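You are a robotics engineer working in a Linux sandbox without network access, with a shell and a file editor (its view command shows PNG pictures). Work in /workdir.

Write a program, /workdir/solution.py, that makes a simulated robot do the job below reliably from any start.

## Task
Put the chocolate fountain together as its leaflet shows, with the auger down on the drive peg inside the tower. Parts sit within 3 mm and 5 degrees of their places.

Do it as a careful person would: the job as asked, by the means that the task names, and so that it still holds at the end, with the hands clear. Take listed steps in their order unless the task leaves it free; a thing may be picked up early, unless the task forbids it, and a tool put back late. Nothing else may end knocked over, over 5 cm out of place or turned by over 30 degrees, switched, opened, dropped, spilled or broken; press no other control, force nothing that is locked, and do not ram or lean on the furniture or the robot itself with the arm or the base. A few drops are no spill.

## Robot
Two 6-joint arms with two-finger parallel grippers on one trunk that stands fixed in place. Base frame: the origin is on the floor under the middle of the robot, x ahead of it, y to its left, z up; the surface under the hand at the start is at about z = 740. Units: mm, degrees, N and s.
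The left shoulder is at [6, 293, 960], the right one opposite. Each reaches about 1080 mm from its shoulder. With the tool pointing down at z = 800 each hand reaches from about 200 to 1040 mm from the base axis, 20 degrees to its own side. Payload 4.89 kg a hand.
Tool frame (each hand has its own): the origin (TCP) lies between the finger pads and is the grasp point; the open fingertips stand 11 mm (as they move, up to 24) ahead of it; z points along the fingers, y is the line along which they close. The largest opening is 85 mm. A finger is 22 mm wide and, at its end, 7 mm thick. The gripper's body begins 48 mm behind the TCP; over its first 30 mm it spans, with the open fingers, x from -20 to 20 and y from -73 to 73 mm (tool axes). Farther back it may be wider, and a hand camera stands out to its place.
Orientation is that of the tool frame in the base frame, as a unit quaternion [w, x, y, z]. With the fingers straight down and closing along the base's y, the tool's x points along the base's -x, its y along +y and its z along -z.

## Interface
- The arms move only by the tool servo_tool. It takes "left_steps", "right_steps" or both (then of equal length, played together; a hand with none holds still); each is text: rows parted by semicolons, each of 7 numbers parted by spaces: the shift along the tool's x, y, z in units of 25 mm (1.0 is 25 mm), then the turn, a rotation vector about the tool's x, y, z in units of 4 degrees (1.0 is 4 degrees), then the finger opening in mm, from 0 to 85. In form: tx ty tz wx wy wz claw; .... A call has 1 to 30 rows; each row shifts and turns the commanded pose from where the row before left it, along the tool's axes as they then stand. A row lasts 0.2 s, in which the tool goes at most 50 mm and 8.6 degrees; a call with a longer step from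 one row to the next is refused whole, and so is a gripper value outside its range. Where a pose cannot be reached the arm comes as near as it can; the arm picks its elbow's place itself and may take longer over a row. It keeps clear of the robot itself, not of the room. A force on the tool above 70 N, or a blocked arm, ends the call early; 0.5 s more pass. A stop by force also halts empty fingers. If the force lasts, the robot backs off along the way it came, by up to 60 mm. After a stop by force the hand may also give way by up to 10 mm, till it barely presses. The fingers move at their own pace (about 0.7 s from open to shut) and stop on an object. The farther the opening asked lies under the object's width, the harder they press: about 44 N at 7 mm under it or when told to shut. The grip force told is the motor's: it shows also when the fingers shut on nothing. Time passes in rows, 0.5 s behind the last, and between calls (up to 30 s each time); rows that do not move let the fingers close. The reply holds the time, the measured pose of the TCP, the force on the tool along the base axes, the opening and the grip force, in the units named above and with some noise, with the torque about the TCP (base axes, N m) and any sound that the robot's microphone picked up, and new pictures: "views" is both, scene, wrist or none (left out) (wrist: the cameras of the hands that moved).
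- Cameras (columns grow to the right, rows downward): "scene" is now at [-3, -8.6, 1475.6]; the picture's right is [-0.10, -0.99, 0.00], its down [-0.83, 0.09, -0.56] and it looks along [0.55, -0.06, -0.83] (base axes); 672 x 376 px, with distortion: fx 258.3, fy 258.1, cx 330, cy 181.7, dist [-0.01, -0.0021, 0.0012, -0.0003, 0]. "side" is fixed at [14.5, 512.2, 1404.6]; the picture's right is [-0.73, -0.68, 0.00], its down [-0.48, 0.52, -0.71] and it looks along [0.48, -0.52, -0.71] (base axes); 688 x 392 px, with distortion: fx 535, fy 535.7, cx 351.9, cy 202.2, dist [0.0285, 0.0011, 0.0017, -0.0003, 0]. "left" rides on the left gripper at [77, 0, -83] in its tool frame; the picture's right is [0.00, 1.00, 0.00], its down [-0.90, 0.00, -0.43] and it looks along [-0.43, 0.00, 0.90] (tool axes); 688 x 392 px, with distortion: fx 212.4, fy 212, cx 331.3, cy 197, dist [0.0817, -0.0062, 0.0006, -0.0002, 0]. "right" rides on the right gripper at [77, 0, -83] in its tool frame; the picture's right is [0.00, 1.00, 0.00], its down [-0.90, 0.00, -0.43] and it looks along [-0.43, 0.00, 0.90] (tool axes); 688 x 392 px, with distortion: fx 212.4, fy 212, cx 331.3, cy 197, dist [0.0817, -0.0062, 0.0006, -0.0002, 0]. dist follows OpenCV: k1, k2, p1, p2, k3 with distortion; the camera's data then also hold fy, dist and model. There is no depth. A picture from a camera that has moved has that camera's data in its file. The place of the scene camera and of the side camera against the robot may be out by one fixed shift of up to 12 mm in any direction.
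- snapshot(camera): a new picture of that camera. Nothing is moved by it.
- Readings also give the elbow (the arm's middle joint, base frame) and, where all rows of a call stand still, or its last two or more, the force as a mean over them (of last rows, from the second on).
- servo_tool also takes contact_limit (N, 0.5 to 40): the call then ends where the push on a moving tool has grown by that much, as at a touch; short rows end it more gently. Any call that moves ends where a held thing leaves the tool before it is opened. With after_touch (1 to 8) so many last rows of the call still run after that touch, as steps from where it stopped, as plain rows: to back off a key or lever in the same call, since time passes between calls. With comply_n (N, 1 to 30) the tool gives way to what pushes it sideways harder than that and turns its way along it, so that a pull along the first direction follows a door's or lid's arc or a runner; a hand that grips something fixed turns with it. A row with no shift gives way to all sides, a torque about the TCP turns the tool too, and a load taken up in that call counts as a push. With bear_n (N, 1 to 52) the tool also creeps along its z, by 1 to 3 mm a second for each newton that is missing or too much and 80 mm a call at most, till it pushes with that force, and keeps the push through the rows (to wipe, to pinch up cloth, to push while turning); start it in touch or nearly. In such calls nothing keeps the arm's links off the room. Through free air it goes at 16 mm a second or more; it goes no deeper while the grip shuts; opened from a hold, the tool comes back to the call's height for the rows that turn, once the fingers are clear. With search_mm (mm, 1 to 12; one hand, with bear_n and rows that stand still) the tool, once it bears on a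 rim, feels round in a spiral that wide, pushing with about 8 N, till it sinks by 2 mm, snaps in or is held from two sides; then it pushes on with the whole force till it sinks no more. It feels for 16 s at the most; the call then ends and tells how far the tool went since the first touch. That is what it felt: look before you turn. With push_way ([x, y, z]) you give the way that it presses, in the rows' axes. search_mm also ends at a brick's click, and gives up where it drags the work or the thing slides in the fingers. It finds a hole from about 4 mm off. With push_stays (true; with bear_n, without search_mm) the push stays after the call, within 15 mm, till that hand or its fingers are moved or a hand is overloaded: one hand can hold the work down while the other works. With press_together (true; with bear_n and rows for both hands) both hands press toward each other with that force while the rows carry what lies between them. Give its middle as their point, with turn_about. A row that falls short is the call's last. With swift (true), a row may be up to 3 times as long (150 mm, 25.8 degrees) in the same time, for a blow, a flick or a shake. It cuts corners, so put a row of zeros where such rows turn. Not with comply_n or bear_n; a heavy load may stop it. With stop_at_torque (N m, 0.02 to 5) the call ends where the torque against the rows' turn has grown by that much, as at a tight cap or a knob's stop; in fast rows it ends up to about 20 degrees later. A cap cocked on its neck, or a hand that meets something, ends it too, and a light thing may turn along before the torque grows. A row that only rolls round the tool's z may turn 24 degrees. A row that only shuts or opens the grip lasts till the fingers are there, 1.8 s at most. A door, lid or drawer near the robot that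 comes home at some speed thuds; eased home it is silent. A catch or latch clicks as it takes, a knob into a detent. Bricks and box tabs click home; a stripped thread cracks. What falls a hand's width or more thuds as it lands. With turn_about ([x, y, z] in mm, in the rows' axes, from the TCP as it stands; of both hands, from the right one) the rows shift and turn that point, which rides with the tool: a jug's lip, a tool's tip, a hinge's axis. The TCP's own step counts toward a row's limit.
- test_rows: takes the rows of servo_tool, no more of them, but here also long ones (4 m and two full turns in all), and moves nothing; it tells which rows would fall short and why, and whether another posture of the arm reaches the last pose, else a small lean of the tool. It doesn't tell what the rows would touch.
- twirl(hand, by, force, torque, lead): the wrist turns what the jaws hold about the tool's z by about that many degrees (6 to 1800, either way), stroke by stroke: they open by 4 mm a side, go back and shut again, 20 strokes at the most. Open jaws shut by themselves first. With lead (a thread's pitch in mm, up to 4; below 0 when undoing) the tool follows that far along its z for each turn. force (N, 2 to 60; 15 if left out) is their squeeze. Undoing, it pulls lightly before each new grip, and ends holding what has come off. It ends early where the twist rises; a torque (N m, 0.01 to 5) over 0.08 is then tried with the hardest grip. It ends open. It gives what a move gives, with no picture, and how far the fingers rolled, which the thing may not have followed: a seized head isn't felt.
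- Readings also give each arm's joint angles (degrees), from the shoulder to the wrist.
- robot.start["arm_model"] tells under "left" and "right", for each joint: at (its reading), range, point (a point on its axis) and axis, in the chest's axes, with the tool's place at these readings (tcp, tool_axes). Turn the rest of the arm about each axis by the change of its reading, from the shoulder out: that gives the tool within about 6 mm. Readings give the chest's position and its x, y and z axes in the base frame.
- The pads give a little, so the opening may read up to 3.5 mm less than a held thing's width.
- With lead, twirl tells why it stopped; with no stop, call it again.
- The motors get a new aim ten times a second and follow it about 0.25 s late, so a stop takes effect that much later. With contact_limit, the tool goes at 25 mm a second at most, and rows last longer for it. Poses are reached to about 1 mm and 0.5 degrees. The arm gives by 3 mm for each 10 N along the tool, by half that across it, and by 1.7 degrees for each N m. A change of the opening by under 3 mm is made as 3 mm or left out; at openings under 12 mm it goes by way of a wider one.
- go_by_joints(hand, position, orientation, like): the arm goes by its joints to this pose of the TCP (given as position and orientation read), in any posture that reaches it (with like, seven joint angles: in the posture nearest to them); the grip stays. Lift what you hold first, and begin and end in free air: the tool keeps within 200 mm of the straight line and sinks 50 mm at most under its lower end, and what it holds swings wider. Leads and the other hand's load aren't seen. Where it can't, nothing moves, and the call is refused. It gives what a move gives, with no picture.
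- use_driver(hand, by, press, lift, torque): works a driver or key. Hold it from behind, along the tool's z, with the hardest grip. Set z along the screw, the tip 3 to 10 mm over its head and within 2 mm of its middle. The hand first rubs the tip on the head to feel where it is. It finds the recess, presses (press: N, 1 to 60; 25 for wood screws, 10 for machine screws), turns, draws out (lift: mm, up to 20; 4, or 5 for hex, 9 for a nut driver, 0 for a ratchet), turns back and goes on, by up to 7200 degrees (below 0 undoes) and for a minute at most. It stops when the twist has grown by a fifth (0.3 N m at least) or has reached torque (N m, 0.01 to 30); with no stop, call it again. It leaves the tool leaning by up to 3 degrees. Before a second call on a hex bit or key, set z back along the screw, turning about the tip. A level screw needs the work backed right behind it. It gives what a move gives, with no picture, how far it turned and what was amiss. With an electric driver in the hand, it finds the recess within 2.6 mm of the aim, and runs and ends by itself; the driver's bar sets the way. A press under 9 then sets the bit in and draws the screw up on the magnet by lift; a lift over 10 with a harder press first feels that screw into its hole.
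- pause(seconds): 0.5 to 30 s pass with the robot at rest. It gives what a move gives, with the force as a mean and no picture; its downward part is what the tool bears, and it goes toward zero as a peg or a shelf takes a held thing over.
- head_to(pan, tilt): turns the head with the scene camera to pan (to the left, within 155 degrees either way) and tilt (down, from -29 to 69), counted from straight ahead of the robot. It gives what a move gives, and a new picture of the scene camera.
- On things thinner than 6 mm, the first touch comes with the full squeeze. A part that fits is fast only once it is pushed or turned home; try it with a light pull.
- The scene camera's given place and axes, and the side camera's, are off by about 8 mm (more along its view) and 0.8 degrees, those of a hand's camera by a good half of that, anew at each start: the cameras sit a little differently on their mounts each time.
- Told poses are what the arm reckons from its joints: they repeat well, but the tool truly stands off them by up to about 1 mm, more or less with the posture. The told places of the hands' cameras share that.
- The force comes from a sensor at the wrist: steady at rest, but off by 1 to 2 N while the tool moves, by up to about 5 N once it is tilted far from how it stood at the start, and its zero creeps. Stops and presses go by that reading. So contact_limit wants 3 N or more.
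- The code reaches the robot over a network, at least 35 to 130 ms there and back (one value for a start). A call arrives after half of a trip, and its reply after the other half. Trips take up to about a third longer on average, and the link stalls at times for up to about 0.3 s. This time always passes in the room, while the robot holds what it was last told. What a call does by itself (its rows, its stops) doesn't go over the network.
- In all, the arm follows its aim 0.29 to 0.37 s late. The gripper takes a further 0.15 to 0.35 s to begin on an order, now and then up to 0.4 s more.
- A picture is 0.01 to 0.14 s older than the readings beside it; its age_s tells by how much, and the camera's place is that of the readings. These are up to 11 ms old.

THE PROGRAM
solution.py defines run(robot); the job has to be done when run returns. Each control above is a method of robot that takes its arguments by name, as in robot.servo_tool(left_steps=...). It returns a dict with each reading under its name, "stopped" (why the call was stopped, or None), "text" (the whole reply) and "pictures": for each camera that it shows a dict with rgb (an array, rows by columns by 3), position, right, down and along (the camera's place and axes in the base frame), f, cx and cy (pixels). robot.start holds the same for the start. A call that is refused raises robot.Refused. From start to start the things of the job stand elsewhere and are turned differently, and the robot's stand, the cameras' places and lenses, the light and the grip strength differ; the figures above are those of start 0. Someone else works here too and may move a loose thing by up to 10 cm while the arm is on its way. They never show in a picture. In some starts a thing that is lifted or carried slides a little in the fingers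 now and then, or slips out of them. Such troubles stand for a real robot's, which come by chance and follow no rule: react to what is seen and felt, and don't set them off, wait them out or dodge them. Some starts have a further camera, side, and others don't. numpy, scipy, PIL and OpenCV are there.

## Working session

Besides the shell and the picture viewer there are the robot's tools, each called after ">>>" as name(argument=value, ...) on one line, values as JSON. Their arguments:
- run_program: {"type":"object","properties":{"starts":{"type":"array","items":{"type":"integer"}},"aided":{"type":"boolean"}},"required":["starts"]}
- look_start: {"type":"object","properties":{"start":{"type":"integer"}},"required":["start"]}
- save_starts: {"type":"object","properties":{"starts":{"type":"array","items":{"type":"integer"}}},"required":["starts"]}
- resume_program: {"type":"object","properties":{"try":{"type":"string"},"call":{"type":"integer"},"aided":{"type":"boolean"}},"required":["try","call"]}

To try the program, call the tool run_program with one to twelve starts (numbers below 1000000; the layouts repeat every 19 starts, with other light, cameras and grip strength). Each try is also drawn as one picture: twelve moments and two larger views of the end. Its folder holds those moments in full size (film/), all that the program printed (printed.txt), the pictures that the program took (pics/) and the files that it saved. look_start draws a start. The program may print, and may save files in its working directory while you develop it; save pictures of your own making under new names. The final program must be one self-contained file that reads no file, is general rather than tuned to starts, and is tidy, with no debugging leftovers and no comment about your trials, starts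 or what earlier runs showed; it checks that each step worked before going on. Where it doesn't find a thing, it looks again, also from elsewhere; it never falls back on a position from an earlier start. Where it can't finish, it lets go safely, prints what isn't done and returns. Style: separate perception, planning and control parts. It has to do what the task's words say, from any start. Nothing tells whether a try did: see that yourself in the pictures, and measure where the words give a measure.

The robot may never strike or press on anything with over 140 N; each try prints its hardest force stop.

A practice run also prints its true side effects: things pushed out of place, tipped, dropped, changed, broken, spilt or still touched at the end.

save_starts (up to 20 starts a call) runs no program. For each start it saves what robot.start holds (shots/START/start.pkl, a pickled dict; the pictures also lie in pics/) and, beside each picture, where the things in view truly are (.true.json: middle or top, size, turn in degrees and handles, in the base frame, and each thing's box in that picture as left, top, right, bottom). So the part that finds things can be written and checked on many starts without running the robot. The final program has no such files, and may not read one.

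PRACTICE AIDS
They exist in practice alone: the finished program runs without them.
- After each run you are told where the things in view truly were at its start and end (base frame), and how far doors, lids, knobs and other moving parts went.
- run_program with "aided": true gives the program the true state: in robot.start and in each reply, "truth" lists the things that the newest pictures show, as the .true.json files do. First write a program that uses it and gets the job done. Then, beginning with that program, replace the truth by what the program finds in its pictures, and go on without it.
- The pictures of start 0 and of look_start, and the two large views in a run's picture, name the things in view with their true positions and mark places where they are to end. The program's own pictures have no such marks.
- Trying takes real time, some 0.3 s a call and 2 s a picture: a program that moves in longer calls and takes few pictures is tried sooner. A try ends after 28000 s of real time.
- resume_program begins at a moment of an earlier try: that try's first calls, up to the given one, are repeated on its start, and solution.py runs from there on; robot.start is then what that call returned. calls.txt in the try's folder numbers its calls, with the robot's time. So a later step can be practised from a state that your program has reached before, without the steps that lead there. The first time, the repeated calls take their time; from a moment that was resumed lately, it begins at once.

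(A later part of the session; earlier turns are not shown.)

>>> run_program(starts=[310,311,312,313,314,315,316,317,318,319])

```text
start 310: the program ran to its end; ended at 394 s after 194 calls; force stops 0; side effects: none; picture: runs/032_start310/film.png
truly, at the start (base frame, mm): chocolate fountain base middle [441.0, 19.0, 787.0], turned -87.0 degrees; white auger middle [624.0, 68.0, 817.0], turned -135.0 degrees; fountain tower middle [529.0, -244.0, 808.0], turned 74.0 degrees; large fountain tier middle [409.0, 221.0, 761.0], turned -171.0 degrees; small fountain tier middle [400.0, -152.0, 758.0], turned 91.0 degrees; fountain crown middle [621.0, -127.0, 754.0], turned 74.0 degrees; drying peg middle [609.0, 42.0, 754.0], turned -94.0 degrees; fountain leaflet middle [828.0, 45.0, 873.0], turned -86.0 degrees; coil spring middle [525.0, 420.0, 765.0], turned -90.0 degrees; piston rod middle [525.0, 480.0, 838.0], turned -90.0 degrees; brass thumb nut middle [435.0, 420.0, 756.0], turned 90.0 degrees
truly, at the end (base frame, mm): chocolate fountain base middle [441.0, 19.0, 787.0], turned -87.0 degrees; white auger middle [442.0, 18.0, 875.0], turned -147.0 degrees; fountain tower middle [442.0, 19.0, 876.0], turned 117.0 degrees; large fountain tier middle [442.0, 19.0, 861.0], turned 174.0 degrees; small fountain tier middle [442.0, 19.0, 904.0], turned 90.0 degrees; fountain crown middle [442.0, 18.0, 946.0], turned 91.0 degrees; piston rod middle [525.0, 480.0, 838.0], turned -90.0 degrees; glaze depositor middle [455.0, 660.0, 842.0], turned -90.0 degrees; brass thumb nut middle [435.0, 480.0, 756.0], turned 90.0 degrees; coil spring middle [525.0, 420.0, 765.0], turned -90.0 degrees; white parts board middle [480.0, 450.0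, 765.0], turned -90.0 degrees; brass thumb nut middle [435.0, 420.0, 756.0], turned 90.0 degrees; depositor leaflet middle [814.0, 660.0, 873.0], turned -90.0 degrees
The fountain is put together.

start 311: the program ran to its end; ended at 367 s after 188 calls; force stops 0; side effects: none; picture: runs/032_start311/film.png
truly, at the start (base frame, mm): chocolate fountain base middle [492.0, 13.0, 787.0], turned -88.0 degrees; white auger middle [408.0, -125.0, 807.0], turned -17.0 degrees; fountain tower middle [612.0, -166.0, 808.0], turned -49.0 degrees; large fountain tier middle [409.0, 231.0, 761.0], turned -152.0 degrees; small fountain tier middle [413.0, -242.0, 758.0], turned -143.0 degrees; fountain crown middle [646.0, -65.0, 754.0], turned -33.0 degrees; drying peg middle [555.0, 170.0, 754.0], turned -90.0 degrees; fountain leaflet middle [829.0, -32.0, 873.0], turned -82.0 degrees
truly, at the end (base frame, mm): chocolate fountain base middle [492.0, 13.0, 787.0], turned -88.0 degrees; white auger middle [492.0, 13.0, 875.0], turned -21.0 degrees; fountain tower middle [492.0, 13.0, 876.0], turned -34.0 degrees; large fountain tier middle [492.0, 13.0, 861.0], turned -169.0 degrees; small fountain tier middle [492.0, 13.0, 904.0], turned -113.0 degrees; fountain crown middle [491.0, 13.0, 946.0], turned -32.0 degrees; piston rod middle [525.0, 480.0, 838.0], turned -90.0 degrees; glaze depositor middle [455.0, 660.0, 842.0], turned -90.0 degrees; coil spring middle [525.0, 420.0, 765.0], turned -90.0 degrees; brass thumb nut middle [435.0, 480.0, 756.0], turned 90.0 degrees; white parts board middle [480.0, 450.0, 765.0], turned -90.0 degrees; brass thumb nut middle [435.0, 420.0, 756.0], turned 90.0 degrees; depositor leaflet middle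 [814.0, 660.0, 873.0], turned -90.0 degrees
The fountain is put together.

start 312: the program ran to its end; ended at 383 s after 189 calls; force stops 0; side effects: none; picture: runs/032_start312/film.png
truly, at the start (base frame, mm): chocolate fountain base middle [571.0, -77.0, 787.0], turned -90.0 degrees; white auger middle [486.0, -223.0, 807.0], turned 85.0 degrees; fountain tower middle [749.0, -65.0, 808.0], turned -45.0 degrees; large fountain tier middle [487.0, 171.0, 761.0], turned -83.0 degrees; small fountain tier middle [705.0, -353.0, 758.0], turned 157.0 degrees; fountain crown middle [485.0, -316.0, 754.0], turned -152.0 degrees; drying peg middle [655.0, 70.0, 754.0], turned -90.0 degrees; piston rod middle [625.0, 380.0, 838.0], turned -90.0 degrees; brass thumb nut middle [535.0, 320.0, 756.0], turned 90.0 degrees; coil spring middle [625.0, 320.0, 765.0], turned -90.0 degrees; white parts board middle [580.0, 350.0, 765.0], turned -90.0 degrees; brass thumb nut middle [535.0, 380.0, 756.0], turned 90.0 degrees
truly, at the end (base frame, mm): chocolate fountain base middle [571.0, -77.0, 787.0], turned -90.0 degrees; white auger middle [571.0, -77.0, 875.0], turned 92.0 degrees; fountain tower middle [571.0, -77.0, 876.0], turned -60.0 degrees; large fountain tier middle [571.0, -77.0, 861.0], turned -98.0 degrees; small fountain tier middle [572.0, -78.0, 904.0], turned 172.0 degrees; fountain crown middle [572.0, -78.0, 946.0], turned -137.0 degrees; piston rod middle [625.0, 380.0, 838.0], turned -90.0 degrees; glaze depositor middle [555.0, 560.0, 842.0], turned -90.0 degrees; brass thumb nut middle [535.0, 380.0, 756.0], turned 90.0 degrees; brass thumb nut middle [535.0, 320.0, 756.0], turned 90.0 degrees; white parts board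 middle [580.0, 350.0, 765.0], turned -90.0 degrees; coil spring middle [625.0, 320.0, 765.0], turned -90.0 degrees; strainer disc middle [510.0, 750.0, 752.0], turned -90.0 degrees
The fountain is put together.

start 313: the program ran to its end; ended at 544 s after 291 calls; force stops 0; side effects: none; picture: runs/032_start313/film.png
truly, at the start (base frame, mm): chocolate fountain base middle [577.0, -2.0, 787.0], turned -15.0 degrees; white auger middle [755.0, 14.0, 807.0], turned 152.0 degrees; fountain tower middle [758.0, -165.0, 808.0], turned -45.0 degrees; large fountain tier middle [557.0, 227.0, 761.0], turned -30.0 degrees; small fountain tier middle [482.0, -264.0, 758.0], turned 49.0 degrees; fountain crown middle [608.0, -213.0, 754.0], turned -123.0 degrees; drying peg middle [705.0, 170.0, 754.0], turned -90.0 degrees; piston rod middle [675.0, 480.0, 838.0], turned -90.0 degrees; brass thumb nut middle [585.0, 420.0, 756.0], turned 90.0 degrees
truly, at the end (base frame, mm): chocolate fountain base middle [577.0, -2.0, 787.0], turned -15.0 degrees; white auger middle [577.0, -2.0, 875.0], turned 113.0 degrees; fountain tower middle [577.0, -2.0, 876.0], turned -27.0 degrees; large fountain tier middle [577.0, -2.0, 861.0], turned -64.0 degrees; small fountain tier middle [577.0, -1.0, 904.0], turned 79.0 degrees; fountain crown middle [576.0, -2.0, 946.0], turned -165.0 degrees; piston rod middle [675.0, 480.0, 838.0], turned -90.0 degrees; glaze depositor middle [605.0, 660.0, 842.0], turned -90.0 degrees; brass thumb nut middle [585.0, 480.0, 756.0], turned 90.0 degrees; brass thumb nut middle [585.0, 420.0, 756.0], turned 90.0 degrees; white parts board middle [630.0, 450.0, 765.0], turned -90.0 degrees; coil spring middle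 [675.0, 420.0, 765.0], turned -90.0 degrees
Setback: the part slipped out of the fingers.
Setback: the crown is not where it was seen.
The fountain is put together.

start 314: the program ran to its end; ended at 378 s after 194 calls; force stops 0; side effects: none; picture: runs/032_start314/film.png
truly, at the start (base frame, mm): chocolate fountain base middle [494.0, 19.0, 787.0], turned -87.0 degrees; white auger middle [711.0, 198.0, 807.0], turned 0.0 degrees; fountain tower middle [684.0, 51.0, 808.0], turned -107.0 degrees; large fountain tier middle [456.0, 258.0, 761.0], turned -65.0 degrees; small fountain tier middle [486.0, -181.0, 758.0], turned 136.0 degrees; fountain crown middle [557.0, -332.0, 754.0], turned 57.0 degrees; piston rod middle [575.0, 480.0, 838.0], turned -90.0 degrees; coil spring middle [575.0, 420.0, 765.0], turned -90.0 degrees; drying peg middle [605.0, 170.0, 754.0], turned -90.0 degrees; white parts board middle [530.0, 450.0, 765.0], turned -90.0 degrees; brass thumb nut middle [485.0, 420.0, 756.0], turned 90.0 degrees; brass thumb nut middle [485.0, 480.0, 756.0], turned 90.0 degrees; depositor leaflet middle [863.0, 660.0, 873.0], turned -90.0 degrees; fountain leaflet middle [871.0, -77.0, 873.0], turned -87.0 degrees; glaze depositor middle [505.0, 660.0, 842.0], turned -90.0 degrees
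truly, at the end (base frame, mm): chocolate fountain base middle [494.0, 19.0, 787.0], turned -87.0 degrees; white auger middle [494.0, 19.0, 875.0], turned -18.0 degrees; fountain tower middle [493.0, 19.0, 876.0], turned -122.0 degrees; large fountain tier middle [493.0, 19.0, 861.0], turned -94.0 degrees; small fountain tier middle [494.0, 19.0, 904.0], turned 150.0 degrees; fountain crown middle [493.0, 18.0, 946.0], turned 87.0 degrees; piston rod middle [575.0, 480.0, 838.0], turned -90.0 degrees; glaze depositor middle [505.0, 660.0, 842.0], turned -90.0 degrees; brass thumb nut middle [485.0, 480.0, 756.0], turned 90.0 degrees; coil spring middle [575.0, 420.0, 765.0], turned -90.0 degrees; white parts board middle [530.0, 450.0, 765.0], turned -90.0 degrees; brass thumb nut middle [485.0, 420.0, 756.0], turned 90.0 degrees; depositor leaflet middle [863.0, 660.0, 873.0], turned -90.0 degrees
The fountain is put together.

start 315: the program ran to its end; ended at 661 s after 354 calls; force stops 0; side effects: none; picture: runs/032_start315/film.png
truly, at the start (base frame, mm): chocolate fountain base middle [557.0, 17.0, 787.0], turned -86.0 degrees; white auger middle [717.0, -182.0, 807.0], turned -3.0 degrees; fountain tower middle [767.0, -54.0, 808.0], turned 1.0 degrees; large fountain tier middle [505.0, 272.0, 761.0], turned 117.0 degrees; small fountain tier middle [593.0, -258.0, 758.0], turned 30.0 degrees; fountain crown middle [516.0, -142.0, 754.0], turned 92.0 degrees; drying peg middle [655.0, 170.0, 754.0], turned -90.0 degrees; piston rod middle [625.0, 480.0, 838.0], turned -90.0 degrees; coil spring middle [625.0, 420.0, 765.0], turned -90.0 degrees; brass thumb nut middle [535.0, 420.0, 756.0], turned 90.0 degrees
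truly, at the end (base frame, mm): chocolate fountain base middle [557.0, 17.0, 787.0], turned -86.0 degrees; white auger middle [557.0, 17.0, 875.0], turned 41.0 degrees; fountain tower middle [557.0, 16.0, 876.0], turned 19.0 degrees; large fountain tier middle [557.0, 17.0, 861.0], turned 89.0 degrees; small fountain tier middle [557.0, 16.0, 904.0], turned 60.0 degrees; fountain crown middle [557.0, 16.0, 946.0], turned 76.0 degrees; piston rod middle [625.0, 480.0, 838.0], turned -90.0 degrees; glaze depositor middle [555.0, 660.0, 842.0], turned -90.0 degrees; brass thumb nut middle [535.0, 480.0, 756.0], turned 90.0 degrees; brass thumb nut middle [535.0, 420.0, 756.0], turned 90.0 degrees; white parts board middle [580.0, 450.0, 765.0], turned -90.0 degrees; coil spring middle [625.0, 420.0, 765.0], turned -90.0 degrees
Setback: the part slipped out of the fingers.
Setback: there is no room to reach the fountain.
Setback: the part slipped out of the fingers.
The fountain is put together.

start 316: the program ran to its end; ended at 367 s after 193 calls; force stops 0; side effects: none; picture: runs/032_start316/film.png
truly, at the start (base frame, mm): chocolate fountain base middle [504.0, -79.0, 787.0], turned -89.0 degrees; white auger middle [657.0, -177.0, 807.0], turned -19.0 degrees; fountain tower middle [590.0, -302.0, 808.0], turned 133.0 degrees; large fountain tier middle [454.0, 197.0, 761.0], turned -86.0 degrees; small fountain tier middle [433.0, -262.0, 758.0], turned -151.0 degrees; fountain crown middle [599.0, -421.0, 754.0], turned 123.0 degrees; drying peg middle [605.0, 70.0, 754.0], turned -90.0 degrees; piston rod middle [575.0, 380.0, 838.0], turned -90.0 degrees; coil spring middle [575.0, 320.0, 765.0], turned -90.0 degrees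; brass thumb nut middle [485.0, 320.0, 756.0], turned 90.0 degrees; fountain leaflet middle [871.0, -2.0, 873.0], turned -90.0 degrees; white parts board middle [530.0, 350.0, 765.0], turned -90.0 degrees; brass thumb nut middle [485.0, 380.0, 756.0], turned 90.0 degrees
truly, at the end (base frame, mm): chocolate fountain base middle [504.0, -79.0, 787.0], turned -89.0 degrees; white auger middle [504.0, -79.0, 875.0], turned -24.0 degrees; fountain tower middle [504.0, -78.0, 876.0], turned 163.0 degrees; large fountain tier middle [504.0, -78.0, 861.0], turned -100.0 degrees; small fountain tier middle [505.0, -78.0, 904.0], turned -121.0 degrees; fountain crown middle [504.0, -78.0, 946.0], turned 153.0 degrees; piston rod middle [575.0, 380.0, 838.0], turned -90.0 degrees; glaze depositor middle [505.0, 560.0, 842.0], turned -90.0 degrees; brass thumb nut middle [485.0, 380.0, 756.0], turned 90.0 degrees; coil spring middle [575.0, 320.0, 765.0], turned -90.0 degrees; white parts board middle [530.0, 350.0, 765.0], turned -90.0 degrees; brass thumb nut middle [485.0, 320.0, 756.0], turned 90.0 degrees; depositor leaflet middle [864.0, 560.0, 873.0], turned -90.0 degrees
The fountain is put together.

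start 317: the program ran to its end; ended at 556 s after 237 calls; force stops 0; side effects: none; picture: runs/032_start317/film.png
truly, at the start (base frame, mm): chocolate fountain base middle [546.0, -165.0, 787.0], turned 98.0 degrees; white auger middle [503.0, 125.0, 754.0], turned -123.0 degrees; fountain tower middle [387.0, -109.0, 808.0], turned 26.0 degrees; large fountain tier middle [432.0, 60.0, 761.0], turned -44.0 degrees; small fountain tier middle [479.0, -441.0, 758.0], turned -82.0 degrees; fountain crown middle [541.0, -330.0, 754.0], turned -166.0 degrees; drying peg middle [646.0, 98.0, 754.0], turned -100.0 degrees; fountain leaflet middle [851.0, 7.0, 873.0], turned -78.0 degrees; piston rod middle [575.0, 380.0, 838.0], turned -90.0 degrees; coil spring middle [575.0, 320.0, 765.0], turned -90.0 degrees; brass thumb nut middle [485.0, 320.0, 756.0], turned 90.0 degrees
truly, at the end (base frame, mm): chocolate fountain base middle [546.0, -165.0, 787.0], turned 98.0 degrees; white auger middle [546.0, -165.0, 875.0], turned 160.0 degrees; fountain tower middle [546.0, -165.0, 876.0], turned 6.0 degrees; large fountain tier middle [547.0, -165.0, 861.0], turned -58.0 degrees; small fountain tier middle [546.0, -165.0, 904.0], turned -52.0 degrees; fountain crown middle [547.0, -165.0, 946.0], turned 150.0 degrees; piston rod middle [575.0, 380.0, 838.0], turned -90.0 degrees; coil spring middle [575.0, 320.0, 765.0], turned -90.0 degrees; brass thumb nut middle [485.0, 380.0, 756.0], turned 90.0 degrees; brass thumb nut middle [485.0, 320.0, 756.0], turned 90.0 degrees; white parts board middle [530.0, 350.0, 765.0], turned -90.0 degrees; glaze depositor middle [505.0, 560.0, 842.0], turned -90.0 degrees; drying peg middle [646.0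, 98.0, 754.0], turned -100.0 degrees
The fountain is put together.

start 318: the program ran to its end; ended at 574 s after 303 calls; force stops 0; side effects: none; picture: runs/032_start318/film.png
truly, at the start (base frame, mm): chocolate fountain base middle [585.0, -40.0, 787.0], turned -90.0 degrees; white auger middle [732.0, 97.0, 807.0], turned 68.0 degrees; fountain tower middle [516.0, -221.0, 808.0], turned -2.0 degrees; large fountain tier middle [482.0, 185.0, 761.0], turned -115.0 degrees; small fountain tier middle [629.0, -348.0, 758.0], turned -176.0 degrees; fountain crown middle [663.0, -227.0, 754.0], turned 177.0 degrees; drying peg middle [655.0, 120.0, 754.0], turned -90.0 degrees; fountain leaflet middle [906.0, -13.0, 873.0], turned -89.0 degrees; coil spring middle [625.0, 370.0, 765.0], turned -90.0 degrees; piston rod middle [625.0, 430.0, 838.0], turned -90.0 degrees; brass thumb nut middle [535.0, 370.0, 756.0], turned 90.0 degrees; white parts board middle [580.0, 400.0, 765.0], turned -90.0 degrees
truly, at the end (base frame, mm): chocolate fountain base middle [585.0, -40.0, 787.0], turned -90.0 degrees; white auger middle [585.0, -40.0, 875.0], turned 36.0 degrees; fountain tower middle [585.0, -39.0, 876.0], turned 18.0 degrees; large fountain tier middle [584.0, -39.0, 861.0], turned -133.0 degrees; small fountain tier middle [584.0, -40.0, 904.0], turned -138.0 degrees; fountain crown middle [585.0, -39.0, 946.0], turned -176.0 degrees; piston rod middle [625.0, 430.0, 838.0], turned -90.0 degrees; glaze depositor middle [555.0, 610.0, 842.0], turned -90.0 degrees; brass thumb nut middle [535.0, 430.0, 756.0], turned 90.0 degrees; brass thumb nut middle [535.0, 370.0, 756.0], turned 90.0 degrees; white parts board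 middle [580.0, 400.0, 765.0], turned -90.0 degrees; coil spring middle [625.0, 370.0, 765.0], turned -90.0 degrees
Setback: the part slipped out of the fingers.
Setback: the part slipped out of the fingers.
The fountain is put together.

start 319: the program ran to its end; ended at 818 s after 380 calls; force stops 0; side effects: none; picture: runs/032_start319/film.png
truly, at the start (base frame, mm): chocolate fountain base middle [586.0, -61.0, 787.0], turned -176.0 degrees; white auger middle [614.0, 37.0, 754.0], turned -118.0 degrees; fountain tower middle [606.0, -215.0, 808.0], turned -68.0 degrees; large fountain tier middle [371.0, 100.0, 761.0], turned 152.0 degrees; small fountain tier middle [451.0, -259.0, 758.0], turned 79.0 degrees; fountain crown middle [581.0, -347.0, 754.0], turned -3.0 degrees; drying peg middle [522.0, 127.0, 754.0], turned -76.0 degrees; fountain leaflet middle [838.0, -21.0, 873.0], turned -84.0 degrees; piston rod middle [525.0, 430.0, 838.0], turned -90.0 degrees; coil spring middle [525.0, 370.0, 765.0], turned -90.0 degrees
truly, at the end (base frame, mm): chocolate fountain base middle [586.0, -61.0, 787.0], turned -176.0 degrees; white auger middle [586.0, -61.0, 875.0], turned -57.0 degrees; fountain tower middle [587.0, -61.0, 876.0], turned -7.0 degrees; large fountain tier middle [587.0, -61.0, 861.0], turned 158.0 degrees; small fountain tier middle [587.0, -61.0, 904.0], turned 95.0 degrees; fountain crown middle [586.0, -60.0, 946.0], turned 12.0 degrees; piston rod middle [525.0, 430.0, 838.0], turned -90.0 degrees; glaze depositor middle [455.0, 610.0, 842.0], turned -90.0 degrees; coil spring middle [525.0, 370.0, 765.0], turned -90.0 degrees; brass thumb nut middle [435.0, 430.0, 756.0], turned 90.0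 degrees; white parts board middle [480.0, 400.0, 765.0], turned -90.0 degrees; brass thumb nut middle [435.0, 370.0, 756.0], turned 90.0 degrees; depositor leaflet middle [813.0, 610.0, 873.0], turned -90.0 degrees
Setback: the part slipped out of the fingers.
Setback: the part slipped out of the fingers.
The fountain is put together.
```

```bash
cd /workdir; md5sum solution.py runs/032_start319/solution.py runs/031_start300/solution.py; cat runs/03[12]_start3*/printed.txt | sort | uniq -c; grep -l slipped runs/03[12]_start3*/printed.txt | wc -l
```

```text
69fc74cbd9e2abf59939466d167fad34  solution.py
69fc74cbd9e2abf59939466d167fad34  runs/032_start319/solution.py
69fc74cbd9e2abf59939466d167fad34  runs/031_start300/solution.py
      2 Setback: the crown is not where it was seen.
     18 Setback: the part slipped out of the fingers.
      1 Setback: the small tier does not go on.
      1 Setback: there is no room to reach the fountain.
     20 The fountain is put together.
10
```

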